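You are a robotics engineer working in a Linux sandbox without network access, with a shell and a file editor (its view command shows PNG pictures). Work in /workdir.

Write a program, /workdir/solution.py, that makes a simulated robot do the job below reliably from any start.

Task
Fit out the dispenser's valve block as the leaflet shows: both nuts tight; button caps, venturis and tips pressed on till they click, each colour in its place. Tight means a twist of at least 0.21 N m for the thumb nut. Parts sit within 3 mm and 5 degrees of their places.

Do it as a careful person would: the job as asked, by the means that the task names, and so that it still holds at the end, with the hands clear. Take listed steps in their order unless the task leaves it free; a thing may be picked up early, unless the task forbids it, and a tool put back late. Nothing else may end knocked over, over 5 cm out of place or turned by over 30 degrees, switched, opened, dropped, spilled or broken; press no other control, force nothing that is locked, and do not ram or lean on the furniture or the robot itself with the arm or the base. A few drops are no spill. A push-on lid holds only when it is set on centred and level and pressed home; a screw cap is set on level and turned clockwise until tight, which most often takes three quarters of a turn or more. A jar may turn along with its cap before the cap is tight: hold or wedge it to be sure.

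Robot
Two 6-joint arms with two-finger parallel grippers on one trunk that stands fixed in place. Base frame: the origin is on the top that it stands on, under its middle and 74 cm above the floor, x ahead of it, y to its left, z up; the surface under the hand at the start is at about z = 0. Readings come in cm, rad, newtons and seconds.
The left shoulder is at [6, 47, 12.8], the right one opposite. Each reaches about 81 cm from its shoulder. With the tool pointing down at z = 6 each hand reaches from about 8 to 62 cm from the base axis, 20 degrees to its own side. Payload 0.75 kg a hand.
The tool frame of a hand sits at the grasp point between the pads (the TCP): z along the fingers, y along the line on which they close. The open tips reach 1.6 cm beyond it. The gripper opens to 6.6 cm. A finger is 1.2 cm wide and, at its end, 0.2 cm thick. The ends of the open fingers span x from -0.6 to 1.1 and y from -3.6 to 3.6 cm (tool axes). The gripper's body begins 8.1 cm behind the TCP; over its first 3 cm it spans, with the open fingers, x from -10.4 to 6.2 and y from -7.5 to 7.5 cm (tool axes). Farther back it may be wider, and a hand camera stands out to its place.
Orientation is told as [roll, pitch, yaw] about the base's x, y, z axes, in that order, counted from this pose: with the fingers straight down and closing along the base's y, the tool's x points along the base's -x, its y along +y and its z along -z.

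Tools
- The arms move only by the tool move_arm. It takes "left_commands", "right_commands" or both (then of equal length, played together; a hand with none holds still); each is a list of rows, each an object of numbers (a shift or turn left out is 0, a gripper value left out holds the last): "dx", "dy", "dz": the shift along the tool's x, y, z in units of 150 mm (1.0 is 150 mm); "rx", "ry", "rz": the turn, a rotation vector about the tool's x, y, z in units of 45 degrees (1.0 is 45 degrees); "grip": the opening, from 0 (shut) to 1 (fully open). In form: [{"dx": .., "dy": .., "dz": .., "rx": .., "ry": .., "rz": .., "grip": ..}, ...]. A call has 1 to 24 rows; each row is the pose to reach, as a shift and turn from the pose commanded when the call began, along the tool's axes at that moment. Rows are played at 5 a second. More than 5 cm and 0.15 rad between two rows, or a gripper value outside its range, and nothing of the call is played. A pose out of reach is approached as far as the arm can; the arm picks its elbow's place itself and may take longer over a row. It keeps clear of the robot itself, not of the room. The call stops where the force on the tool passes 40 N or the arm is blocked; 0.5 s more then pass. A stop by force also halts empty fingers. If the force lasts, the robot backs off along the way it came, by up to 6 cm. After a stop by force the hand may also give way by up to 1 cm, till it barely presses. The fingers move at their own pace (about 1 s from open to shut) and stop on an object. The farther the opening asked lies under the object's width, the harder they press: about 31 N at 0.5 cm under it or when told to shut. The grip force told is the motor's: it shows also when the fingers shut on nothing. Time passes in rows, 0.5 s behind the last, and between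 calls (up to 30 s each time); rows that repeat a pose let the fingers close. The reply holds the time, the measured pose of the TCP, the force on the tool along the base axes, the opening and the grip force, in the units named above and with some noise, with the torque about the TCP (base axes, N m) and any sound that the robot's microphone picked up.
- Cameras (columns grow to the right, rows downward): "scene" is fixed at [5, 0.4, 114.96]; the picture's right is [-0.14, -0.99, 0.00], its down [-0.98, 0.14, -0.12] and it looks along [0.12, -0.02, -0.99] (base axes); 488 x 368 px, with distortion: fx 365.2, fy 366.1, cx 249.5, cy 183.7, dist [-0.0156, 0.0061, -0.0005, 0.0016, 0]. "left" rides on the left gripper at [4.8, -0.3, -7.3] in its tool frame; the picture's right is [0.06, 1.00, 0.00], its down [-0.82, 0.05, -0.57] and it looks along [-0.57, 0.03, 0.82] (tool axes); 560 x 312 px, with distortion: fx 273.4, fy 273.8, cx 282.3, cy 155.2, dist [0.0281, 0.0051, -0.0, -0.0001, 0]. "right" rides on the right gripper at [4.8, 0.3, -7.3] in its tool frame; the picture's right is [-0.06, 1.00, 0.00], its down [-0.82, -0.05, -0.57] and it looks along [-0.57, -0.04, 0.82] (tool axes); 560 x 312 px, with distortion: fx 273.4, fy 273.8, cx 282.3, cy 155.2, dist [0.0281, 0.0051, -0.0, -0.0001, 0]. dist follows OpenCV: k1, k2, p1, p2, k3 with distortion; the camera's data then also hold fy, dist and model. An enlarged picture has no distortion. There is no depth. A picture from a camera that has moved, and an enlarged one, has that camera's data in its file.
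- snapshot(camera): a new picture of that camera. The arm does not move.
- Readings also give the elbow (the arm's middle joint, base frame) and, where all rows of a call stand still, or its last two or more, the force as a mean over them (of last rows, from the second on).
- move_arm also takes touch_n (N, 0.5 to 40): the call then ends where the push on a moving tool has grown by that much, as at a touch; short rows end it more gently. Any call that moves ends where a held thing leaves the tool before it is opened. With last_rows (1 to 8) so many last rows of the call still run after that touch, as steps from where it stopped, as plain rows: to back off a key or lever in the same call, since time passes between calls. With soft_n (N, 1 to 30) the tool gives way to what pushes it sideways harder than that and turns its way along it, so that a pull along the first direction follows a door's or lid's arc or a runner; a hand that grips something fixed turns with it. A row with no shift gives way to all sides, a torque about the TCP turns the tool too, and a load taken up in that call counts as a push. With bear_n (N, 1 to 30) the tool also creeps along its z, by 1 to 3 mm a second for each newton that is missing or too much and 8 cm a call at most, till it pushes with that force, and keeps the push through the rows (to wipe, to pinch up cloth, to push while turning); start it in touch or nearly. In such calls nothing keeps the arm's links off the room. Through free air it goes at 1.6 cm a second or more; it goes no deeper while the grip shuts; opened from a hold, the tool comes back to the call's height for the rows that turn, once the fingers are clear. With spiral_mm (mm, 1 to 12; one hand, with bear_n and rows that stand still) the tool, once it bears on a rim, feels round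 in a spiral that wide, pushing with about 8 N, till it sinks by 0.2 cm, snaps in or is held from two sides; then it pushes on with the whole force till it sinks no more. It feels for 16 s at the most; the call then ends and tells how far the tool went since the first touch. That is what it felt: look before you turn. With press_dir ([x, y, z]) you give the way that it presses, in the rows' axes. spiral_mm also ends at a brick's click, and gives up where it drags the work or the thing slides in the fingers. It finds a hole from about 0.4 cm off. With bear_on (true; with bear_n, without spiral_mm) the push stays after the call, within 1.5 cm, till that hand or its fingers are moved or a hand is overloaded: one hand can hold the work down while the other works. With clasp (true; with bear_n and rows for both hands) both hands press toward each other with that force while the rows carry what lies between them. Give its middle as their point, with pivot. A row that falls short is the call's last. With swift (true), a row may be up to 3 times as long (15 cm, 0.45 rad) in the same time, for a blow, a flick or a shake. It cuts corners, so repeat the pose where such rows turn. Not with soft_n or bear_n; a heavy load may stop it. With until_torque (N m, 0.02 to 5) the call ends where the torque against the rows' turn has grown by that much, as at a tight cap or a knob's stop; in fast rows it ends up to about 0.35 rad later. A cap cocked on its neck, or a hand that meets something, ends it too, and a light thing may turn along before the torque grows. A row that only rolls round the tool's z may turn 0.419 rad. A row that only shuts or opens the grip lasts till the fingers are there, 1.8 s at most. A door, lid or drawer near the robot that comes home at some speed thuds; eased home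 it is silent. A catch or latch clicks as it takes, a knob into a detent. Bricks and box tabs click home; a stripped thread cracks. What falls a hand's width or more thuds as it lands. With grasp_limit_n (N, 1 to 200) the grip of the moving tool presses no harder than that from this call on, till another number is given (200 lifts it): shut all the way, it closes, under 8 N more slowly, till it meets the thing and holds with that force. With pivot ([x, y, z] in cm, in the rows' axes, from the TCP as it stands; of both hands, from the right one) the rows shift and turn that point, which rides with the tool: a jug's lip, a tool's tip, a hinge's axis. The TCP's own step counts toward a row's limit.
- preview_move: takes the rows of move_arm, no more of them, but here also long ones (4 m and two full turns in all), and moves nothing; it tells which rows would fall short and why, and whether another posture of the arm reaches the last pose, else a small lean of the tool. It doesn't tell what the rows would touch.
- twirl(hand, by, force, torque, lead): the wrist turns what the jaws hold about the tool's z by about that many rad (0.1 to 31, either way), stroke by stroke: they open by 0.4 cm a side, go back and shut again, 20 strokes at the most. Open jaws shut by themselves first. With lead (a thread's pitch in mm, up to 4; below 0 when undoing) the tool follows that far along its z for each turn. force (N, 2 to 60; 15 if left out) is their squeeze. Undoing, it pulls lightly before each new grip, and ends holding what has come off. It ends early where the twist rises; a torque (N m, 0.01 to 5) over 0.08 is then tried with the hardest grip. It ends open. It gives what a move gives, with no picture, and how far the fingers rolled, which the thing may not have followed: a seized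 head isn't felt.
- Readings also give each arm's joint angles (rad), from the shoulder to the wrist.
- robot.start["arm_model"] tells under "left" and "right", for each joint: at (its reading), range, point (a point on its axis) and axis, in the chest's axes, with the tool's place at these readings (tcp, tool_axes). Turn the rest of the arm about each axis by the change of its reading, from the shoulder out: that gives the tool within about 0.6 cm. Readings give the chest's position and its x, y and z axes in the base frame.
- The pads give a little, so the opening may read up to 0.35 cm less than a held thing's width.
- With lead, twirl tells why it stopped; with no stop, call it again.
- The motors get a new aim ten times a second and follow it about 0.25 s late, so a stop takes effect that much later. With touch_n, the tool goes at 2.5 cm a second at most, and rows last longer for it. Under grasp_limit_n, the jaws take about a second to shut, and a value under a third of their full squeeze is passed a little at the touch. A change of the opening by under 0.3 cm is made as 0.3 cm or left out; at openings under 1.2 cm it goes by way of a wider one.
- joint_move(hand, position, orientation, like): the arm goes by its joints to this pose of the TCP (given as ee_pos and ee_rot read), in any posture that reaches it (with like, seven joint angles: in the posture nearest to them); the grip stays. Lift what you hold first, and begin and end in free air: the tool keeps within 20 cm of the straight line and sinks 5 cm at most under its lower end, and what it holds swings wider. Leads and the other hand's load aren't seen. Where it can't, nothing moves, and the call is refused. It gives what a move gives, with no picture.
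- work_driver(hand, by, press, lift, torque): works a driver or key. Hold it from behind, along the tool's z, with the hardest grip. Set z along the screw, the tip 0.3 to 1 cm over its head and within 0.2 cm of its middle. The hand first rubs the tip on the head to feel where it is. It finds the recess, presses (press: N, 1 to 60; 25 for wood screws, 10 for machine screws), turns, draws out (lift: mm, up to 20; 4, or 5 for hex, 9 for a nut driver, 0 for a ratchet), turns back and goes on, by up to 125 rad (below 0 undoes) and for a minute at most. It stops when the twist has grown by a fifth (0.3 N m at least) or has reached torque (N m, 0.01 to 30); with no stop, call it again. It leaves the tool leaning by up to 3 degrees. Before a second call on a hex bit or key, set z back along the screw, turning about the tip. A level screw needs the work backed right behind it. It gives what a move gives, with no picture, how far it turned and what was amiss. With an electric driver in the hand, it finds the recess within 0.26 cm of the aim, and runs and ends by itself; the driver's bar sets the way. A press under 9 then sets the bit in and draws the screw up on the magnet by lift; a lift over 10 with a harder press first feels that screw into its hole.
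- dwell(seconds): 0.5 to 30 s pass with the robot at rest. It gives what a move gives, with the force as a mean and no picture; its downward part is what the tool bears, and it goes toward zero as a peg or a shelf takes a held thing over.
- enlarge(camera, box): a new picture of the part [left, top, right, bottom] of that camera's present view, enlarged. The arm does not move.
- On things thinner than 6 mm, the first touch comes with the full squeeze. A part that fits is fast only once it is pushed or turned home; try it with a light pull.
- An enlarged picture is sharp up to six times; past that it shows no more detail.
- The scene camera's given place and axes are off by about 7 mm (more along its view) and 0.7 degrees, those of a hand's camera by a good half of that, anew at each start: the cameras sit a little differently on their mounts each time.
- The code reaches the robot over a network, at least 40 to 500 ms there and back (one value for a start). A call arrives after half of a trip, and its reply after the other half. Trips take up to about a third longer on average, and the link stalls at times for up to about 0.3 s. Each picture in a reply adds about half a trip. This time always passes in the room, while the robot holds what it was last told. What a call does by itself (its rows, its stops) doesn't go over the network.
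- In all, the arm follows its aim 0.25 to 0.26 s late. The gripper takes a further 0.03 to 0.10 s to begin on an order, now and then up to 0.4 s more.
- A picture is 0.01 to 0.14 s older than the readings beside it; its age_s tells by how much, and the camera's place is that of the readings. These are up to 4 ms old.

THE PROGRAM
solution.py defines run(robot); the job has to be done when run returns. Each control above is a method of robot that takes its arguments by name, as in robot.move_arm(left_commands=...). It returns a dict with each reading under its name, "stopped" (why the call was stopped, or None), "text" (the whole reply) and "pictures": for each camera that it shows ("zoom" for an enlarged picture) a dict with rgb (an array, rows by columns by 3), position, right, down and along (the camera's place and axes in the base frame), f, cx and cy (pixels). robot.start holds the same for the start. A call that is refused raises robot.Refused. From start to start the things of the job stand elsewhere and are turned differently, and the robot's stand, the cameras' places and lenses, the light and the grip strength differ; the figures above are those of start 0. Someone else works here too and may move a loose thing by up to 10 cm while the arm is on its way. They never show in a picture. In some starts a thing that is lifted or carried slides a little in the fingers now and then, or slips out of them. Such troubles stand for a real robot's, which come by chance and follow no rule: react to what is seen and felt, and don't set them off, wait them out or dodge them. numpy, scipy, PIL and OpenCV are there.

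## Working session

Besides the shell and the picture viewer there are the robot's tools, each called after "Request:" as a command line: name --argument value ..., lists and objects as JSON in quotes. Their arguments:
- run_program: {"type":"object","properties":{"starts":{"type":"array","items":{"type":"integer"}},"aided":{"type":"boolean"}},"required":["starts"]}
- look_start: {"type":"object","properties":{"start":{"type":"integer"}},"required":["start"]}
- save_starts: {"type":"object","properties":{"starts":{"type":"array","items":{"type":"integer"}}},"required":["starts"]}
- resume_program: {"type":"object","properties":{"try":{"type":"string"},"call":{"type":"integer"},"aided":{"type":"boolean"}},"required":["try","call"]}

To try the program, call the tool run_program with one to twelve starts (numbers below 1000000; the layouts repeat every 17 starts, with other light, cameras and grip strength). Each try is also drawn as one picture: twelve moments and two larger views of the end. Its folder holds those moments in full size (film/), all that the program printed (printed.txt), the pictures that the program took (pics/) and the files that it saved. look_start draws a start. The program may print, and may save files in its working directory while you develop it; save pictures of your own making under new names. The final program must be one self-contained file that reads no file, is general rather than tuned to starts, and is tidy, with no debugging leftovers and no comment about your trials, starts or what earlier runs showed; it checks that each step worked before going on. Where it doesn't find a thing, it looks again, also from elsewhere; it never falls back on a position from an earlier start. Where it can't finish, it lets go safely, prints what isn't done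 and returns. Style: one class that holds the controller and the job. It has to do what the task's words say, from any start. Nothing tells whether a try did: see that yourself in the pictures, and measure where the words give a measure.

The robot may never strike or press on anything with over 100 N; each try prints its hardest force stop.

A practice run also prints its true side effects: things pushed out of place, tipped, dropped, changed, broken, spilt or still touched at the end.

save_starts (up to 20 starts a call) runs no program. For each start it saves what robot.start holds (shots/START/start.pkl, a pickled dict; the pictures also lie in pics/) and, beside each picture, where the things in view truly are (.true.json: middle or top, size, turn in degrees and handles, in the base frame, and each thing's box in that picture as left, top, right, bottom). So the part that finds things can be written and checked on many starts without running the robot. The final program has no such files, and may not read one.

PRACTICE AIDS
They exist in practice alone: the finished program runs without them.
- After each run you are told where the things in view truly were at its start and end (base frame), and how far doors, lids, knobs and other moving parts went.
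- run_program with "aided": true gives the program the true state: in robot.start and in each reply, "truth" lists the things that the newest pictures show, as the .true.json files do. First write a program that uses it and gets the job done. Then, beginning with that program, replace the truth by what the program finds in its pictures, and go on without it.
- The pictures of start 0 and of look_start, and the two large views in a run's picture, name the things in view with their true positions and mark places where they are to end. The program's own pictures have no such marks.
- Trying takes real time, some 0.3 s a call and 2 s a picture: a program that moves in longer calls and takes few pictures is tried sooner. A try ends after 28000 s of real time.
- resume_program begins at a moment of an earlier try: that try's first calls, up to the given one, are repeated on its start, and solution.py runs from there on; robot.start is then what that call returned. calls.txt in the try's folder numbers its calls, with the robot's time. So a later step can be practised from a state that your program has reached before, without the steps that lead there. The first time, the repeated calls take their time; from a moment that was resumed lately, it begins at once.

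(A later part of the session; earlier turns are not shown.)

```bash
cd /workdir; cat dev/parts/00_head.py dev/parts/10_geom.py
```

```text
"""Fits out the dispenser's valve block: strainers, plate, nuts, caps, venturis, tips.

Lengths are in cm, angles in rad, poses are 4 x 4 matrices in the base frame.  A round
part's frame has its origin in the middle of the end that goes down and z along its axis.
"""
import itertools
from types import SimpleNamespace

import cv2
import numpy as np
from scipy.optimize import least_squares
from scipy.spatial.transform import Rotation

# The arms.
SIDE = {'left': 1.0, 'right': -1.0}
OTHER = {'left': 'right', 'right': 'left'}
SHOULDER = {hand: np.array([6.0, 47.0 * side, 12.8]) for hand, side in SIDE.items()}
UPPER_ARM, ELBOW_SET, FOREARM, HAND = np.hypot(6, 30), np.arctan2(6, 30), 30.0, 19.97
JOINT_LOW = np.array([-1.08, -0.9, 0.42, -2.9, 0.4, -2.95])
JOINT_HIGH = np.array([1.29, 1.17, 2.75, 2.9, 2.12, 2.95])
FINGERS_DOWN = np.diag([-1.0, 1.0, -1.0])
OPEN = 6.6
PAD_X = 0.33
SAG = np.array([0, 2.6, 2.06, 12, 7.5, 0]) * 1e-3
GIVE = np.array([4, 3.0, 3.0, 12, 7.5, 15]) * 1e-3
FRICTION = np.array([2.5, 0, 5, 2, 2.5, 3.5]) * 1e-3
LOAD_FRICTION = np.array([0, 1.9, 0, 0, 0, 0]) * 1e-3
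PICTURE = (560, 312)

# The valve block: origin on its top under the middle of the stems, x to the rear.
COLUMNS = (9.9, 3.3, -3.3, -9.9)
BLOCK_HEIGHT = 4.0
BLOCK_BODY = ((-8.57, -16.42, -BLOCK_HEIGHT), (4.89, 16.42, 0.0))
SOCKETS = {'tip': (-6.93, 0.78, 0.42, 1.11), 'venturi': (-3.63, 1.225, 0.83, 1.6),
           'strainer': (2.685, 1.28, 0.93, 1.58)}
STEM = [(0.835, 0), (0.835, 1.63), (0.56, 1.63), (0.56, 3.92), (0.4, 3.92), (0.4, 4.55), (0.28, 4.75)]
STUDS = ((1.3, 14.62), (1.3, -14.62))
STUD = [(0.9, 0), (0.9, 2.88), (0.32, 2.88), (0.32, 5.08)]
BLOCK_LUGS = (((-3.2, -19, -BLOCK_HEIGHT), (-0.5, 19, -2.4)), ((1.1, 0, -3.0), (3.1, 18.6, -0.8)))
# The plate (origin in the middle of its underside), the rests under it, and the boards.
PLATE_BODY = ((-2.7, -16.2, 0), (2.7, 16.2, 0.8))
PLATE_HOLES = [(-1.3, y, 0.7) for y in COLUMNS] + [(0, y, 0.405) for _, y in STUDS]
REST_HEIGHT = 1.4
RESTS = [((-4.1, y - 0.7, -REST_HEIGHT), (4.1, y + 0.7, 0)) for y in (-6.45, 6.45)]
BOARD_BODY = ((-7.5, -10, 0), (7.5, 10, 1.8))
# The leaflet (origin in the middle of its lower edge), the leaning box that holds its easel,
# and a wider one that the arm keeps out of.
LEAFLET_WIDTH, LEAFLET_LEAN = 21, 0.53
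EASEL, EASEL_BERTH = ((-0.2, -21.4, 0), (16.5, 21.4, 34)), ((-1.5, -22.8, 8), (16.5, 22.8, 36))
# How far the bench runs behind the block and to its sides.
BENCH = (42, 61.5)

# The round parts: outline (radius, z), further circles (radius, z), and the colours they show.
PROFILES = {
    'strainer': [(0.76, 0), (0.9, 0.18), (0.9, 1.5), (1.15, 1.5), (1.15, 2.7)],
    'nut': [(1.0, 0), (1.0, 0.3), (1.35, 0.3), (1.35, 1.5)],
    'cap': [(1.3, 0), (1.3, 1.52), (1.15, 1.75)],
    'venturi': [(0.645, 0), (0.79, 0.15), (0.79, 1.5), (1.135, 1.5), (1.135, 3.5), (0.735, 4.2), (0.585, 4.2),
                (0.585, 4.8), (0.705, 4.8), (0.537, 5.6)],
    'tip': [(0.28, 0), (0.4, 0.14), (0.4, 1.0), (0.75, 1.0), (0.75, 2.6), (0.44, 3.0)]}
CIRCLES = {'strainer': [(0.635, 2.7)], 'cap': [(0.41, 0)],
           'venturi': [(0.8, z) for z in (0.43, 0.61, 0.88, 1.06)] + [(0.372, 5.6)], 'tip': []}
# Where a part is held: the z on its axis, and the tool's z at which that point lies.
HOLDS = {'strainer': (2.15, 1.15), 'nut': (0.8, 1.05), 'cap': (0.88, 1.0), 'venturi': (2.5, 0.95),
         'tip': (1.8, 1.25), 'plate': (0.25, 0.9)}
# How far above its seat a part first meets it.
ENTRY = {'strainer': 1.5, 'plate': 2.2, 'nut': 1.4, 'cap': 0.85, 'venturi': 1.5, 'tip': 1.0}
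# How much wider than a part the fingers open (freely, in a tight place), how far from it they pause,
# and the cost of putting it down on its way.
SLACKS, HOVER, DETOUR = (1.3, 0.7), 2.5, 1.5
# Ways to take a part: the extra cost, the fingers' slack, whether they reach less deep, how far askew.
TAKES = ((0, SLACKS[0], False, 0), (0.5, SLACKS[1], False, 0), (1.5, SLACKS[0], True, 0), (2, SLACKS[1], True, 0),
         (3.5, SLACKS[0] + 0.3, False, 0.45), (3.5, SLACKS[0] + 0.3, False, -0.45))
# Circles of another colour, and how likely each kind is to stand, to lie and to stand on its head.
MARKS = {'nut': [(0.5, 0), (0.5, 1.5)], 'venturi': [(0.82, 0.55), (0.82, 0.95)]}
STANCES = {'strainer': (1, 0.85, 0.85), 'nut': (1, 0.85, 0.98), 'cap': (1, 0.94, 0.98),
           'venturi': (0.85, 1, 0), 'tip': (0, 1, 0.8)}
# The leaflet's steps in their order, and what goes where, from left to right.
COLOURS = {'strainer': ['pale'] * 4, 'plate': ['slate'], 'nut': ['black'] * 2,
           'cap': ['blue', 'green', 'red', 'yellow'], 'venturi': ['black'] * 4,
           'tip': ['orange', 'purple', 'teal', 'pink']}
SNAPPING = ('cap', 'venturi', 'tip')
# The nuts: how far above its seat the thread takes, its pitch (mm), and the twist to reach (N m).
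THREAD, PITCH, TIGHT = 0.75, 1.27, 0.33
# Hue (degrees), its spread, and the range of saturation, once the block looks grey.
HUES = {'blue': (221, 16, 0.48, 1), 'green': (135, 24, 0.33, 1), 'red': (5, 11, 0.55, 1),
        'yellow': (46, 11, 0.68, 1), 'orange': (24, 10, 0.7, 1), 'purple': (276, 28, 0.33, 1),
        'teal': (178, 15, 0.42, 1), 'pink': (336, 20, 0.2, 0.65)}


def pose(place=(0, 0, 0), turn=(0, 0, 0)):
    """Poses from places and rotation vectors (either may be a stack)."""
    place, turn = np.broadcast_arrays(np.asarray(place, float), np.asarray(turn, float))
    out = np.zeros(place.shape[:-1] + (4, 4))
    turns = Rotation.from_rotvec(np.array(turn).reshape(-1, 3)).as_matrix()
    out[..., :3, :3] = turns.reshape(place.shape + (3,))
    out[..., :3, 3] = place
    out[..., 3, 3] = 1
    return out


def spin(axis, angle):
    """Poses that turn about the x (0), y (1) or z (2) axis."""
    angle = np.asarray(angle, float)
    out = np.zeros(angle.shape + (4, 4)) + np.eye(4)
    i, j = (axis + 1) % 3, (axis + 2) % 3
    out[..., i, i] = out[..., j, j] = np.cos(angle)
    out[..., j, i] = np.sin(angle)
    out[..., i, j] = -np.sin(angle)
    return out


def inverse(frame):
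    return np.linalg.inv(frame)


def twist(frame):
    """A pose as six numbers: its place and its rotation vector."""
    turn = Rotation.from_matrix(frame[..., :3, :3]).as_rotvec()
    return np.concatenate([frame[..., :3, 3], turn], -1)


def apply(frame, points):
    return np.asarray(points) @ np.swapaxes(frame[..., :3, :3], -1, -2) + frame[..., None, :3, 3]


def lifted(frame, height):
    return pose((0, 0, height)) @ frame


def between(start, end, count):
    """Poses along the straight way from one pose to another."""
    steps = np.linspace(0, twist(inverse(start) @ end), count)
    return start @ pose(steps[:, :3], steps[:, 3:])


def norm(vectors):
    return np.linalg.norm(vectors, axis=-1)


def links(hand, joints):
    """The frames of the six joints and of the tool."""
    q, mirror = np.moveaxis(np.asarray(joints), -1, 0), -SIDE[hand]
    steps = (pose(SHOULDER[hand]) @ spin(2, mirror * q[0]), spin(1, q[1] + ELBOW_SET),
             pose((0, 0, UPPER_ARM)) @ spin(1, q[2] - ELBOW_SET),
             pose((0, 0, FOREARM)) @ spin(2, mirror * q[3]), spin(1, q[4]),
             spin(2, mirror * q[5]), pose((0, 0, HAND)))
    return list(itertools.accumulate(steps, np.matmul))


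def forward(hand, joints):
    return links(hand, joints)[-1]


def backward(hand, tool):
    """Joint angles for tool poses, elbow up and wrist bent down; a far pose stretches the arm."""
    mirror = -SIDE[hand]
    wrist = tool[..., :3, 3] - HAND * tool[..., :3, 2] - SHOULDER[hand]
    waist = np.arctan2(wrist[..., 1], wrist[..., 0])
    cosine = (norm(wrist) ** 2 - UPPER_ARM ** 2 - FOREARM ** 2) / (2 * UPPER_ARM * FOREARM)
    bend = np.arccos(np.clip(cosine, -1, 1))
    lean = (np.arctan2(norm(wrist[..., :2]), wrist[..., 2])
            - np.arctan2(FOREARM * np.sin(bend), UPPER_ARM + FOREARM * np.cos(bend)))
    rest = spin(1, -lean - bend) @ spin(2, -waist) @ tool
    return np.stack([mirror * waist, lean - ELBOW_SET, bend + ELBOW_SET,
                     mirror * np.arctan2(rest[..., 1, 2], rest[..., 0, 2]),
                     np.arccos(np.clip(rest[..., 2, 2], -1, 1)),
                     mirror * np.arctan2(rest[..., 2, 1], -rest[..., 2, 0])], -1)


def torques(hand, joints, point, force, reach=6):
    """Joint torques (N m) of a force (N) at a point that the first `reach` joints carry."""
    frames, out = links(hand, joints), np.zeros(np.shape(joints))
    for k in range(reach):
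        axis = frames[k][..., :3, 1] if k in (1, 2, 4) else -SIDE[hand] * frames[k][..., :3, 2]
        out[..., k] = (axis * np.cross(point - frames[k][..., :3, 3], force)).sum(-1) / 100
    return out


def weight(hand, joints):
    """Joint torques of the arm's own weight."""
    frames = links(hand, joints)
    masses = ((1, (0, 0, 15), 7.8), (2, (0, 0, 15), 6.9), (5, (-1, 0, 9), 8.8))
    return sum(torques(hand, joints, (frames[k] @ pose(at))[..., :3, 3], (0, 0, -load), k + 1)
               for k, at, load in masses)


def solid(frame, half, rounding=0.0):
    """An obstacle: a box about a frame, its upright edges rounded (fully: a cylinder)."""
    return SimpleNamespace(frame=frame, half=np.array(half, float), rounding=rounding,
                           extent=np.abs(frame[:3, :3]) @ half)


def crate(frame, corners):
    low, high = np.array(corners, float)
    return solid(frame @ pose((low + high) / 2), (high - low) / 2)


def drums(frame, profile):
    """Cylinders that enclose a turned profile."""
    walls = []
    for (r0, z0), (r1, z1) in zip(profile, profile[1:]):
        if walls and z1 > z0 and abs(walls[-1][0] - max(r0, r1)) < 0.17:
            walls[-1] = max(walls[-1][0], r0, r1), walls[-1][1], z1
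        elif z1 > z0:
            walls.append((max(r0, r1), z0, z1))
    return [solid(frame @ pose((0, 0, (z0 + z1) / 2)), (r, r, (z1 - z0) / 2), r) for r, z0, z1 in walls]


def gaps(points, solids, most=3.0):
    """The distance from each point to the nearest of the solids, up to `most`."""
    flat = np.ascontiguousarray(np.reshape(points, (-1, 3)).T)
    out, low, high = np.full(flat.shape[1], most), flat.min(1, initial=np.inf), flat.max(1, initial=-np.inf)
    for body in solids:
        centre, extent = body.frame[:3, 3], body.extent + most
        if (centre + extent < low).any() or (centre - extent > high).any():
            continue
        near = np.flatnonzero(flat[2] < centre[2] + extent[2])
        for k in (1, 0):
            near = near[np.abs(flat[k, near] - centre[k]) < extent[k]]
        x, y, top = np.abs(body.frame[:3, :3].T @ (flat[:, near] - centre[:, None])) - body.half[:, None]
        x, y = x + body.rounding, y + body.rounding
        side = np.hypot(np.maximum(x, 0), np.maximum(y, 0)) + np.minimum(np.maximum(x, y), 0) - body.rounding
        gap = np.hypot(np.maximum(side, 0), np.maximum(top, 0)) + np.minimum(np.maximum(side, top), 0)
        out[near] = np.minimum(out[near], gap)
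    return out.reshape(np.shape(points)[:-1])


def finger(width, side, depths):
    """Points round a finger's cross sections at these tool z."""
    stations, points = (-4.8, -4.0, 1.63), []
    for z in depths:
        back, front, inner, outer = (np.interp(z, stations, row) for row in (
            (-2.6, -1.7, -0.14), (2.6, 2.0, 0.83), (0.4, 0.38, 0.0), (2.6, 2.35, 0.15)))
        across = np.linspace(back, front, 3 + int((front - back) / 1.6))
        points += [(x, side * (width / 2 + y), z) for x in across for y in (inner, outer)]
        points += [(x, side * (width / 2 + (inner + outer) / 2), z) for x in (back, front) if outer > 1]
    return np.array(points)


def hand_points(width):
    """Points on the hand in the tool frame, and the extra room that each of them needs."""
    depths = np.linspace(1.63, -4.8, 10)
    body = [(x, y, -6.2) for x in (-2.2, 0, 2.2) for y in np.linspace(-7.5, 7.5, 11)]
    rim = ((3.8, -6.4), (5.3, -6.7), (6.2, -7.7), (6.2, -10), (-4, -8.1), (-5.2, -8.1), (-6.4, -8.1),
           (-7.7, -8.3), (-9, -9.6), (-10.4, -11), (-9, -14), (4, -14), (-4, -19), (4, -19), (0, -24))
    body += [(x, y, z) for x, z in rim for y in (-2.3, 0, 2.3)]
    points = np.vstack([finger(width, 1, depths), finger(width, -1, depths), body])
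    return points, np.interp(points[:, 2], (-7, -2, 1.63), (0.5, 0.1, 0))


def shape(lathes=(), boxes=(), rings=(), lines=(), cores=()):
    """Something to be seen: turned profiles (x, y, [(radius, z), ...]), boxes (low, high), further
    circles (x, y, radius, z), further lines (start, end), and walls that hide but don't show."""
    rings, walls, lines = list(rings), [], list(lines)
    for x, y, profile in lathes:
        run = np.diff([(0, profile[0][1]), *profile, (0, profile[-1][1])], axis=0)
        bends = np.abs(np.diff(np.arctan2(run[:, 1], run[:, 0])))
        rings += [(x, y, *step) for step, bend in zip(profile, bends) if bend > 0.83]
        walls += [(x, y, *a, *b) for a, b in zip(profile, profile[1:]) if b[1] > a[1]]
    for low, high in boxes:
        corners = list(itertools.product(*zip(low, high)))
        lines += [(a, b) for a, b in itertools.combinations(corners, 2)
                  if np.count_nonzero(np.subtract(a, b)) == 1]
    return SimpleNamespace(rings=np.reshape(rings, (-1, 4)), sides=walls, walls=np.reshape([*walls, *cores], (-1, 6)),
                           lines=np.array(lines, float), boxes=np.array(boxes, float))


def circle(radius, z, count=16):
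    angle = np.arange(count) * 2 * np.pi / count
    return np.c_[radius * np.cos(angle), radius * np.sin(angle), np.full(count, z)]


def nut_shape():
    """The thumb nut: a knob with eight lobes on a round collar, and a brass bush through both."""
    _, (collar, step), _, (_, top) = PROFILES['nut']
    radii = 1.305 - 0.115 * np.cos(np.arange(48) * np.pi / 3)
    rims = [circle(radii, z, 48) for z in (step, top)]
    form = shape(rings=[(0, 0, collar, 0)] + [(0, 0, r, z) for r in (0.43, 0.59) for z in (0, top)],
                 lines=[line for rim in rims for line in zip(rim, np.roll(rim, 1, 0))],
                 cores=[(0, 0, collar, 0, collar, step), (0, 0, radii.min(), step, radii.min(), top)])
    form.sides = shape([(0, 0, PROFILES['nut'])]).sides
    return form


def outline(form, eye, step):
    """Points and directions of the edges and outlines of a shape, as seen from the eye."""
    lines = list(form.lines)
    for x, y, r0, z0, r1, z1 in form.sides:
        view = eye - (x, y, z0)
        cosine = (r0 + (r1 - r0) / (z1 - z0) * view[2]) / max(norm(view[:2]), 1e-6)
        for sign in (1, -1) if abs(cosine) < 0.97 else ():
            angle = np.arctan2(view[1], view[0]) + sign * np.arccos(cosine)
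            lines.append(np.array([(x + r * np.cos(angle), y + r * np.sin(angle), z)
                                   for r, z in ((r0, z0), (r1, z1))]))
    points, ways = [], []
    for a, b in lines:
        count = int(np.clip(norm(b - a) / step, 1, 50))
        points.append(a + (np.arange(count)[:, None] + 0.5) / count * (b - a))
        ways.append(np.tile((b - a) / norm(b - a), (count, 1)))
    for x, y, r, z in form.rings:
        angle = np.linspace(0, 2 * np.pi, max(int(2 * np.pi * r / step), 8), endpoint=False)
        points.append(np.stack([x + r * np.cos(angle), y + r * np.sin(angle), z + 0 * angle], 1))
        ways.append(np.stack([-np.sin(angle), np.cos(angle), 0 * angle], 1))
    return np.vstack(points), np.vstack(ways)


def hidden(form, points, eye, slack=0.03):
    """Which points the shape hides from the eye (all in the shape's frame)."""
    ray = eye - points
    ray[np.abs(ray) < 1e-9] = 1e-9
    x, y, r0, z0, r1, z1 = form.walls.T[:, :, None]
    ends = (z0 + slack / 3 - points[:, 2]) / ray[:, 2], (z1 - slack / 3 - points[:, 2]) / ray[:, 2]
    near, far = np.maximum(np.minimum(*ends), 0), np.minimum(np.maximum(*ends), 1)
    slope = (r1 - r0) / (z1 - z0)
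    radius, growth = r0 - slack + slope * (points[:, 2] - z0), slope * ray[:, 2]
    dx, dy = points[:, 0] - x, points[:, 1] - y
    a = ray[:, 0] ** 2 + ray[:, 1] ** 2 - growth ** 2
    b = dx * ray[:, 0] + dy * ray[:, 1] - radius * growth
    c = dx ** 2 + dy ** 2 - radius ** 2
    nearest = np.clip(-b / np.where(np.abs(a) < 1e-9, 1e-9, a), near, far)
    depth = np.minimum.reduce([(a * t + 2 * b) * t + c for t in (near, far, nearest)])
    out = ((near < far) & (depth < 0)).any(0)
    for low, high in form.boxes:
        ends = (low + slack - points) / ray, (high - slack - points) / ray
        out |= np.maximum(np.minimum(*ends).max(1), 0) < np.minimum(np.maximum(*ends).min(1), 1)
    return out


def project(shot, points):
    """Pixels of points of the base frame."""
    local = apply(inverse(shot.camera), points)
    return local[:, :2] / np.maximum(local[:, 2:], 0.5) * shot.f + shot.centre


def cell_of(pixels):
    """Columns and rows of the picture for these pixels."""
    return np.clip(np.round(pixels), 0, np.subtract(PICTURE, 1)).astype(int).T


def on_level(shot, pixels, height):
    """Where the rays through these pixels meet a level plane."""
    flat = (np.asarray(pixels, float) - shot.centre) / shot.f
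    rays = np.concatenate([flat, np.ones_like(flat[..., :1])], -1) @ shot.camera[:3, :3].T
    eye = shot.camera[:3, 3]
    return eye + rays * (height - eye[2]) / np.minimum(rays[..., 2:], -0.05)


def hulls(shot, form, frame):
    """The outlines in the picture of each wall of a turned shape."""
    angle = np.linspace(0, 2 * np.pi, 20, endpoint=False)
    x, y, r0, z0, r1, z1 = form.walls.T[:, :, None]
    rims = np.concatenate([np.stack([x + r * np.cos(angle), y + r * np.sin(angle), z + 0 * angle], -1)
                           for r, z in ((r0, z0), (r1, z1))], 1)
    return project(shot, apply(frame, rims.reshape(-1, 3))).reshape(len(rims), -1, 2)


def fill(mask, groups, value=1):
    """Paint the convex hull of each group of pixels."""
    for pixels in groups:
        if len(pixels) > 2:
            corners = cv2.convexHull(np.clip(pixels * 16, -1e6, 1e6).round().astype(np.int32))
            cv2.fillConvexPoly(mask, corners, value, shift=4)
    return mask


def disc(radius):
    return cv2.getStructuringElement(cv2.MORPH_ELLIPSE, (2 * max(int(radius), 1) + 1,) * 2)


def middle(kind, frame):
    return frame[..., :3, 3] + frame[..., :3, 2] * LENGTH[kind] / 2


def resting(kind, place, tilt, heading=0.0):
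    """A part that stands (tilt 0), lies (a right angle) or stands on its head at a place on a surface."""
    height = RADIUS[kind] if abs(np.cos(tilt)) < 0.5 else LENGTH[kind] / 2
    return lifted(pose(place), height) @ spin(2, heading) @ spin(1, tilt) @ pose((0, 0, -LENGTH[kind] / 2))


def flipped(kind, frame):
    """A part in the same place, the other way round."""
    return frame @ (spin(2, np.pi) if kind == 'plate' else pose((0, 0, LENGTH[kind]), (np.pi, 0, 0)))


def turned(kind, frame, angle):
    """A part turned about the upright through its middle."""
    about = pose(middle(kind, frame))
    return about @ spin(2, angle) @ inverse(about) @ frame


def likelihood(kind, frame):
    """How likely a part is to rest in this stance."""
    return STANCES[kind][1 - round(frame[2, 2])] if kind in STANCES else 1


def surface(body):
    """Points all over an obstacle."""
    angle = np.arange(12) * np.pi / 6 + np.pi / 12
    way = np.c_[np.cos(angle), np.sin(angle)]
    rim = np.sign(way) * (body.half[:2] - body.rounding) + way * body.rounding
    rim = np.linspace(rim, np.roll(rim, 1, 0), 12).reshape(-1, 2)
    return apply(body.frame, np.vstack([np.c_[rim, np.full(len(rim), z)]
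                                        for z in np.linspace(-1, 1, 9) * body.half[2]]))


PARK = {hand: pose((27, 46 * side, 22), (0, np.pi, 0)) for hand, side in SIDE.items()}
BLOCK_POSTS = ([(x, y, [(r, 0), (r, top)]) for x, r, _, top in SOCKETS.values() for y in COLUMNS]
               + [(0, y, STEM) for y in COLUMNS] + [(x, y, STUD) for x, y in STUDS])
BLOCK = shape(BLOCK_POSTS, [BLOCK_BODY],
              [(x, y, bore, top) for x, _, bore, top in SOCKETS.values() for y in COLUMNS])
PLATE = shape(boxes=[PLATE_BODY], rings=[(*hole, PLATE_BODY[1][2]) for hole in PLATE_HOLES])
BOARD = shape(boxes=[BOARD_BODY])
LEAFLET = shape(lines=[((0, -LEAFLET_WIDTH, 0), (0, LEAFLET_WIDTH, 0))]
                + [((0, y, 0), (8 * np.tan(LEAFLET_LEAN), y, 8)) for y in (-LEAFLET_WIDTH, LEAFLET_WIDTH)])
ROBOT = [solid(pose(), (5.5, 5.5, 60), 5.5)] + [
    solid(pose((*place[:2], 0)), (r, r, top), r) for place in SHOULDER.values() for r, top in ((10.6, 1.2), (7, 12))]
FORMS = {kind: shape([(0, 0, PROFILES[kind])], rings=[(0, 0, *ring) for ring in rings])
         for kind, rings in CIRCLES.items()} | {'plate': PLATE, 'nut': nut_shape()}
FACES = FORMS | {'strainer': shape([(0, 0, PROFILES['strainer'][3:])]), 'nut': shape([(0, 0, PROFILES['nut'])])}
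RADIUS = {kind: max(r for r, _ in profile) for kind, profile in PROFILES.items()} | {'plate': PLATE_BODY[1][0]}
LENGTH = {kind: profile[-1][1] for kind, profile in PROFILES.items()} | {'plate': PLATE_BODY[1][2]}


def grips(kind):
    """Tool poses in a part's frame, and the part's width between the fingers for each."""
    height, depth = HOLDS[kind]
    angles = np.radians(np.arange(-180, 180, 7.5))
    pads = pose((-PAD_X * (0.6 if kind == 'nut' else 1), 0, -depth))
    across = pose(np.outer(height + 0.15 * np.cos(angles), (0, 0, 1))) @ spin(1, np.pi + angles) @ pads
    if kind == 'plate':
        holds = np.concatenate([spin(2, turn) @ across for turn in (np.pi / 2, -np.pi / 2)])
        return holds, np.full(len(holds), 2 * RADIUS[kind])
    along = pose((0, 0, LENGTH[kind] / 2)) @ spin(0, np.array([1, -1]) * np.pi / 2) @ pads
    return np.concatenate([across, along]), np.r_[np.full(len(across), 2 * RADIUS[kind]), [LENGTH[kind]] * 2]


def new_part(kind, colour, frame=None, merit=0.0):
    """A part as far as it is known.  Its state is loose, held, seated or gone."""
    return SimpleNamespace(kind=kind, colour=colour, frame=frame, merit=merit, state='loose', examined=False,
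                           doubts=0, setbacks=0)


def centre_of(part):
    return middle(part.kind, part.frame)


def lies(frame):
    return abs(frame[2, 2]) < 0.7


def bodies(parts):
    """These parts as obstacles."""
    return [body for part in parts for body in (
        [crate(part.frame, PLATE_BODY)] if part.kind == 'plate' else drums(part.frame, PROFILES[part.kind]))]


def skin(kind):
    """Points on a part, in its own frame."""
    if kind == 'plate':
        (x0, y0, z0), (x1, y1, _) = PLATE_BODY
        return np.array([(x, y, z0) for x in np.linspace(x0, x1, 4) for y in np.linspace(y0, y1, 25)])
    return np.vstack([circle(r, z, 8) for r, z in PROFILES[kind]])
```

```bash
cd /workdir; cat dev/parts/20_motion.py
```

```text
class Fitter:
    """The controller and the job."""

    def __init__(self, robot):
        self.robot = robot
        self.reply = robot.start
        self.offset = {hand: np.zeros(6) for hand in SIDE}
        self.given = {hand: self.given_mount(hand) for hand in SIDE}
        self.mount = dict(self.given)
        self.lens = {hand: {'f': picture['f'], 'centre': (picture['cx'], picture['cy'])}
                     for hand, picture in robot.start['pictures'].items()}
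        self.bias = {hand: np.zeros(6) for hand in SIDE}
        self.held = {hand: None for hand in SIDE}
        self.tried = {hand: [] for hand in SIDE}
        self.aim, self.adrift = {}, set()
        for hand in SIDE:
            self.lose_aim(hand)
        self.sightings, self.greys = [], {hand: [] for hand in SIDE}
        self.block = self.rests = self.leaflet = None
        self.boards, self.parts, self.done, self.snaps = [], [], set(), 0

    # ---------------------------------------------------------------- readings

    def call(self, name, **arguments):
        """Use a control and keep its readings; a refusal counts as a stop."""
        try:
            reply = getattr(self.robot, name)(**arguments)
        except self.robot.Refused as refusal:
            reply = {'stopped': f'refused: {refusal}', 'text': ''}
        self.reply = {**self.reply, **reply}
        self.snaps += 'snap' in reply.get('text', '')
        return self.reply

    def read_pose(self, hand):
        frame = pose(self.reply[hand + '_ee_pos'])
        turn = Rotation.from_euler('xyz', self.reply[hand + '_ee_rot'])
        frame[:3, :3] = turn.as_matrix() @ FINGERS_DOWN
        return frame

    def given_mount(self, hand):
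        picture = self.reply['pictures'][hand]
        axes = np.transpose([picture[axis] for axis in ('right', 'down', 'along')])
        camera = pose(picture['position'], Rotation.from_matrix(axes).as_rotvec())
        return inverse(self.read_pose(hand)) @ camera

    def joints(self, hand):
        """The true joint angles."""
        return backward(hand, self.read_pose(hand)) + self.offset[hand]

    def tool(self, hand):
        """The true pose of the tool."""
        return forward(hand, self.joints(hand))

    def width(self, hand):
        return self.reply[hand + '_width']

    # ---------------------------------------------------------------- room to move

    def those(self, state, kind=None):
        return [part for part in self.parts if part.state == state and kind in (None, part.kind)]

    def scenery(self):
        """What stands on the bench, other than the boards and the loose parts."""
        out = list(ROBOT)
        if self.block is not None:
            out += [crate(self.block, corners) for corners in (BLOCK_BODY, *BLOCK_LUGS)]
            for x, y, profile in BLOCK_POSTS:
                out += drums(self.block @ pose((x, y, 0)), profile)
        if self.leaflet is not None:
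            out += [crate(self.leaflet @ spin(1, LEAFLET_LEAN), EASEL)]
        if self.rests is not None:
            out += [crate(self.rests, corners) for corners in RESTS]
        return out + bodies(self.those('seated'))

    def obstacles(self, without=None):
        """Everything that a hand may not touch; until the bench is known, a wide berth."""
        out = self.scenery() + [crate(frame, BOARD_BODY) for frame in self.boards]
        out += bodies(part for part in self.those('loose') if part is not without)
        if self.leaflet is not None:
            out += [crate(self.leaflet @ spin(1, LEAFLET_LEAN), EASEL_BERTH)]
        if self.block is not None:
            wall = BENCH[0] if self.leaflet is not None else 26
            out += [crate(self.block, ((wall, -90, -5), (wall + 30, 90, 90)))]
        if not self.parts:
            out += [crate(pose(), ((-10, -70, 0), (70, 70, 6)))]
        return out

    @staticmethod
    def room(tools, width, solids, load=np.zeros((0, 3)), most=3.0):
        """For each tool pose, the least gap between the hand with its load and anything else."""
        points, extra = hand_points(width)
        points, extra = apply(tools, np.vstack([points, load])), np.r_[extra, np.zeros(len(load))]
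        return np.minimum((np.minimum(gaps(points, solids, most + 0.5), points[..., 2]) - extra).min(-1), most)

    @staticmethod
    def own_room(hand, tools, width):
        """About how far the hand is from where the arm would refuse it for its own base."""
        points = apply(tools, [(0, width / 2, -1.7), (0, -width / 2, -1.7), (0, 0, -11.2), (-5.6, 0, -17.4)])
        away = np.hypot(norm(points[..., :2] - SHOULDER[hand][:2]), np.maximum(points[..., 2] - 3.5, 0))
        return (away - (13.8, 13.8, 18.2, 19.5)).min(-1)

    def strain(self, hand, tools, width=OPEN, berth=2.3):
        """How awkward each tool pose is for the arm: infinite where it can't be taken with this berth
        to its base.  Poses that were tried in vain count as awkward."""
        joints, near = backward(hand, tools), self.own_room(hand, tools, width)
        spare = np.minimum(joints - JOINT_LOW, JOINT_HIGH - joints)
        cost = 4 * (np.maximum(0.25 - spare, 0) ** 2).sum(-1) + 0.4 * np.maximum(3 - near, 0) ** 2
        for tried in self.tried[hand]:
            cost += 2 * np.exp(-(norm((tools - tried)[..., :3, 3]) / 3) ** 2
                               - ((tools - tried)[..., :3, :3] ** 2).sum((-1, -2)) / 0.3)
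        return np.where((spare.min(-1) > 0) & (near > berth), cost, np.inf)

    # ---------------------------------------------------------------- moving

    def lose_aim(self, hand):
        """The arm's commanded pose is no longer known: guess it from where the arm hangs."""
        self.aim[hand] = forward(hand, self.at_rest(hand, self.joints(hand)))
        self.adrift.add(hand)

    def regain_aim(self, hand):
        """Lift the hand clear and give the arm its aim in full, for the rows that follow."""
        start, tool = self.joints(hand), self.tool(hand)
        clear = np.clip(self.raised(hand, start, tool[2, 3] + 1.5), JOINT_LOW, JOINT_HIGH)
        self.follow(hand, self.timed(hand, [start, clear], 0.6), False)
        aim = self.aim[hand]
        turn = Rotation.from_matrix(aim[:3, :3] @ FINGERS_DOWN).as_euler('xyz')
        if not self.call('joint_move', hand=hand, position=aim[:3, 3].tolist(), orientation=turn.tolist(),
                         like=np.insert(backward(hand, aim), 2, 0).tolist())['stopped']:
            self.adrift.discard(hand)

    def play(self, hand, commands, openings=()):
        """Send joint commands as rows, with openings of the fingers by row; False if the arm was
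        stopped or fell short."""
        aims, openings = forward(hand, commands), dict(openings)
        gap = twist(inverse(self.aim[hand]) @ aims[0])
        extra = int(max(norm(gap[:3]) / 4.5, norm(gap[3:]) / 0.135))
        aims = np.concatenate([between(self.aim[hand], aims[0], extra + 2)[1:], aims[1:]])
        for first in range(0, len(aims), 24):
            batch = aims[first:first + 24]
            steps = twist(inverse(self.aim[hand]) @ batch) / ([15] * 3 + [np.pi / 4] * 3)
            rows = [dict(zip(('dx', 'dy', 'dz', 'rx', 'ry', 'rz'), step)) for step in steps.tolist()]
            for index, row in enumerate(rows, first - extra):
                if index in openings:
                    row['grip'] = min(openings[index] / OPEN, 1.0)
            self.call('move_arm', **{hand + '_commands': rows})
            self.aim[hand] = batch[-1]
            if self.reply['stopped'] or 'short by' in self.reply['text']:
                self.lose_aim(hand)
                return False
        return True

    def grip(self, hand, opening):
        self.call('move_arm', **{hand + '_commands': [{'grip': min(opening / OPEN, 1.0)}]})

    def at_rest(self, hand, joints):
        """The commands under which the joints hang at these true angles."""
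        return joints - self.offset[hand] - SAG * weight(hand, joints) + self.bias[hand]

    def follow(self, hand, path, exact=True, openings=()):
        """Run through true joint angles, one set a row, leading the joints by their sag and
        friction; at the end the lead for the friction is taken back, so that they don't creep."""
        path = np.array(path)
        load, rest = weight(hand, path), self.at_rest(hand, path)
        way = np.diff(path, axis=0, prepend=[self.joints(hand)])
        for k in range(1, len(way)):
            way[k] = np.where(np.abs(way[k]) < 5e-4, way[k] + way[k - 1], way[k])
        lead = rest + np.clip(way / 2.5e-3, -1, 1) * (FRICTION + LOAD_FRICTION * np.abs(load))
        return self.play(hand, np.vstack([lead] + [lead[-1]] * 2 * exact + [rest[-1]]), openings)

    def timed(self, hand, corners, pace=1.0):
        """Rows along straight lines between joint angles, easing in and out."""
        fine = np.vstack([np.linspace(a, b, 25)[:-1] for a, b in zip(corners, corners[1:])]
                         + [corners[-1]])
        tools = forward(hand, fine)
        steps = twist(inverse(tools[:-1]) @ tools[1:])
        need = np.maximum(norm(steps[:, :3]) / 3.4, norm(steps[:, 3:]) / 0.115) / pace
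        done = np.r_[0, np.cumsum(need + 1e-9)]
        count = int(np.ceil(done[-1] + 1))
        speed = np.minimum(np.minimum(np.arange(count), np.arange(count)[::-1]) + 0.5, 1)
        marks = np.cumsum(speed) / speed.sum() * done[-1]
        return np.stack([np.interp(marks, done, column) for column in fine.T], 1)

    def glide(self, hand, tool, pace=0.3, exact=True):
        """Go straight to a tool pose near by."""
        return self.follow(hand, self.timed(hand, backward(hand, between(self.tool(hand), tool, 5)), pace), exact)

    def miss(self, hand, tool, points):
        """How far these points of the tool are from where a tool pose has them; height counts less."""
        return norm((apply(self.tool(hand), points) - apply(tool, points)) * (1, 1, 0.25)).max()

    def nudge(self, hand, tool, points, within):
        """Correct the arm till these points of the tool are where a tool pose has them."""
        goal = backward(hand, tool)
        for _ in range(6):
            if self.miss(hand, tool, points) < within:
                break
            self.bias[hand] += 0.25 * np.clip(goal - self.joints(hand), -0.004, 0.004)
            if not self.follow(hand, [goal]):
                break

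    def raised(self, hand, joints, height):
        """The same tool pose, lifted till its lowest point is that high, as far as the arm can."""
        tool = forward(hand, joints)
        lowest = apply(tool, np.vstack([self.carried(hand), hand_points(OPEN)[0]]))[:, 2].min()
        tool = lifted(tool, max(height - lowest, 0))
        for _ in range(30):
            out = backward(hand, tool)
            if out[2] > min(joints[2], 0.6) - 1e-6:
                break
            inward = (SHOULDER[hand] - tool[:3, 3] + HAND * tool[:3, 2]) * (1, 1, 0)
            tool = pose(0.3 * inward / norm(inward)) @ tool
        return np.clip(out, np.minimum(JOINT_LOW, joints), np.maximum(JOINT_HIGH, joints))

    def carried(self, hand):
        """Points on what the hand holds, in the tool frame."""
        part = self.held[hand]
        return np.zeros((0, 3)) if part is None else apply(part.in_hand, skin(part.kind))

    def route(self, hand, goal, opening):
        """The lowest of a few ways up, across and down that keeps clear of everything, if need be
        with the arm drawn in on the way; None if all of them would touch something."""
        start, solids, load = self.joints(hand), self.obstacles(), self.carried(hand)
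        widths, best = (self.width(hand), max(self.width(hand), opening), opening), (-np.inf, None)
        drawn_in = backward(hand, PARK[hand])[1:5]
        for tucks, height in itertools.product(((), (0,), (1,), (0, 1)), (0, 5, 8, 11, 13, 16, 20, 25)):
            ends = [self.raised(hand, joints, height) for joints in (start, goal)]
            across = [ends[0], *(np.r_[ends[k][0], drawn_in, ends[k][5]] for k in tucks), ends[1]]
            legs = [forward(hand, path) for path in (np.linspace(start, ends[0], 8), np.vstack(np.linspace(
                across[:-1], across[1:], 50)), np.linspace(ends[1], goal, 8))]
            up, over, down = (np.minimum(self.room(leg, width, solids, load), self.own_room(hand, leg, width) + 0.5)
                              for leg, width in zip(legs, widths))
            close = not tucks and norm(ends[0] - ends[1]) < 0.15
            wanted = np.clip(min(up[0], down[-1]) - 0.1, 0.3, 2.0) if close else 2.0
            spare = min(over.min() - wanted, up.min() - min(up[0], 2.0) + 0.3, down.min() - min(down[-1], 2.0) + 0.3)
            if spare - 0.1 * len(tucks) > best[0] and over.min() > 0.3 and down.min() > min(down[-1] - 0.1, 0):
                best = spare - 0.1 * len(tucks), [start, *across, goal]
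                if spare >= 0:
                    break
        return best[1]

    def travel(self, hand, tool, exact=False, opening=None):
        """Go to a tool pose through free air, setting the fingers on the way; False if it isn't reached."""
        if hand in self.adrift:
            self.regain_aim(hand)
        corners = self.route(hand, backward(hand, tool), opening or self.width(hand))
        if corners:
            path, openings = self.timed(hand, corners), {}
            if opening and abs(opening - self.width(hand)) > 0.1:
                up, over = (norm(path - corners[k]).argmin() for k in (1, -2))
                wait = max(int(abs(opening - self.width(hand)) + 1) - (over - up), 0)
                path, openings = np.insert(path, [over] * wait, path[over], 0), {up: opening}
            if self.follow(hand, path, exact, openings) and norm((self.tool(hand) - tool)[:3, 3]) < 2 - exact:
                return True
        self.tried[hand].append(tool)
        return False

    def vantage(self, hand, point, distance, slant=0.0, bearing=None, lengthwise=None, past=()):
        """A tool pose from which the camera sees the point between the fingertips, looking down at about
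        that slant; if asked, along a bearing, with a direction upright in the picture, or past obstacles."""
        lean, heading, roll = (grid.ravel() for grid in np.meshgrid(
            np.radians(np.arange(0, 51, 10)), np.radians(np.arange(0, 360, 30)),
            np.radians(np.arange(0, 360, 15))))
        tools = spin(2, heading) @ spin(1, np.pi + lean) @ spin(2, roll)
        rays = (tools @ self.mount[hand])[:, :3, :3] @ (0, -0.1, 0.995)
        tools[:, :3, 3] = point - distance * rays - (tools @ self.mount[hand])[:, :3, 3]
        cost = (self.strain(hand, tools) + 6 * (np.arccos(-rays[:, 2].clip(-1, 1)) - slant) ** 2
                + 0.1 * norm(backward(hand, tools) - self.joints(hand)))
        if bearing is not None:
            cost += 3 * norm(rays[:, :2] - np.sin(slant) * np.array([np.cos(bearing), np.sin(bearing)]))
        if lengthwise is not None:
            cost += 8 * (tools[:, :3, 1] @ lengthwise) ** 2
        cost += 3 * (1.6 - gaps(point - np.multiply.outer((2.5, 4, 6, 9), rays), past, 1.6).min(0)) ** 2
        order, solids = np.argsort(cost)[:np.isfinite(cost).sum()], self.obstacles()
        for first in range(0, len(order), 100):
            batch = tools[order[first:first + 100]]
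            clear = self.room(batch, OPEN, solids, self.carried(hand)) > 2.2
            if clear.any():
                return SimpleNamespace(tool=batch[clear][0], cost=cost[order[first + clear.argmax()]])
        return None
```

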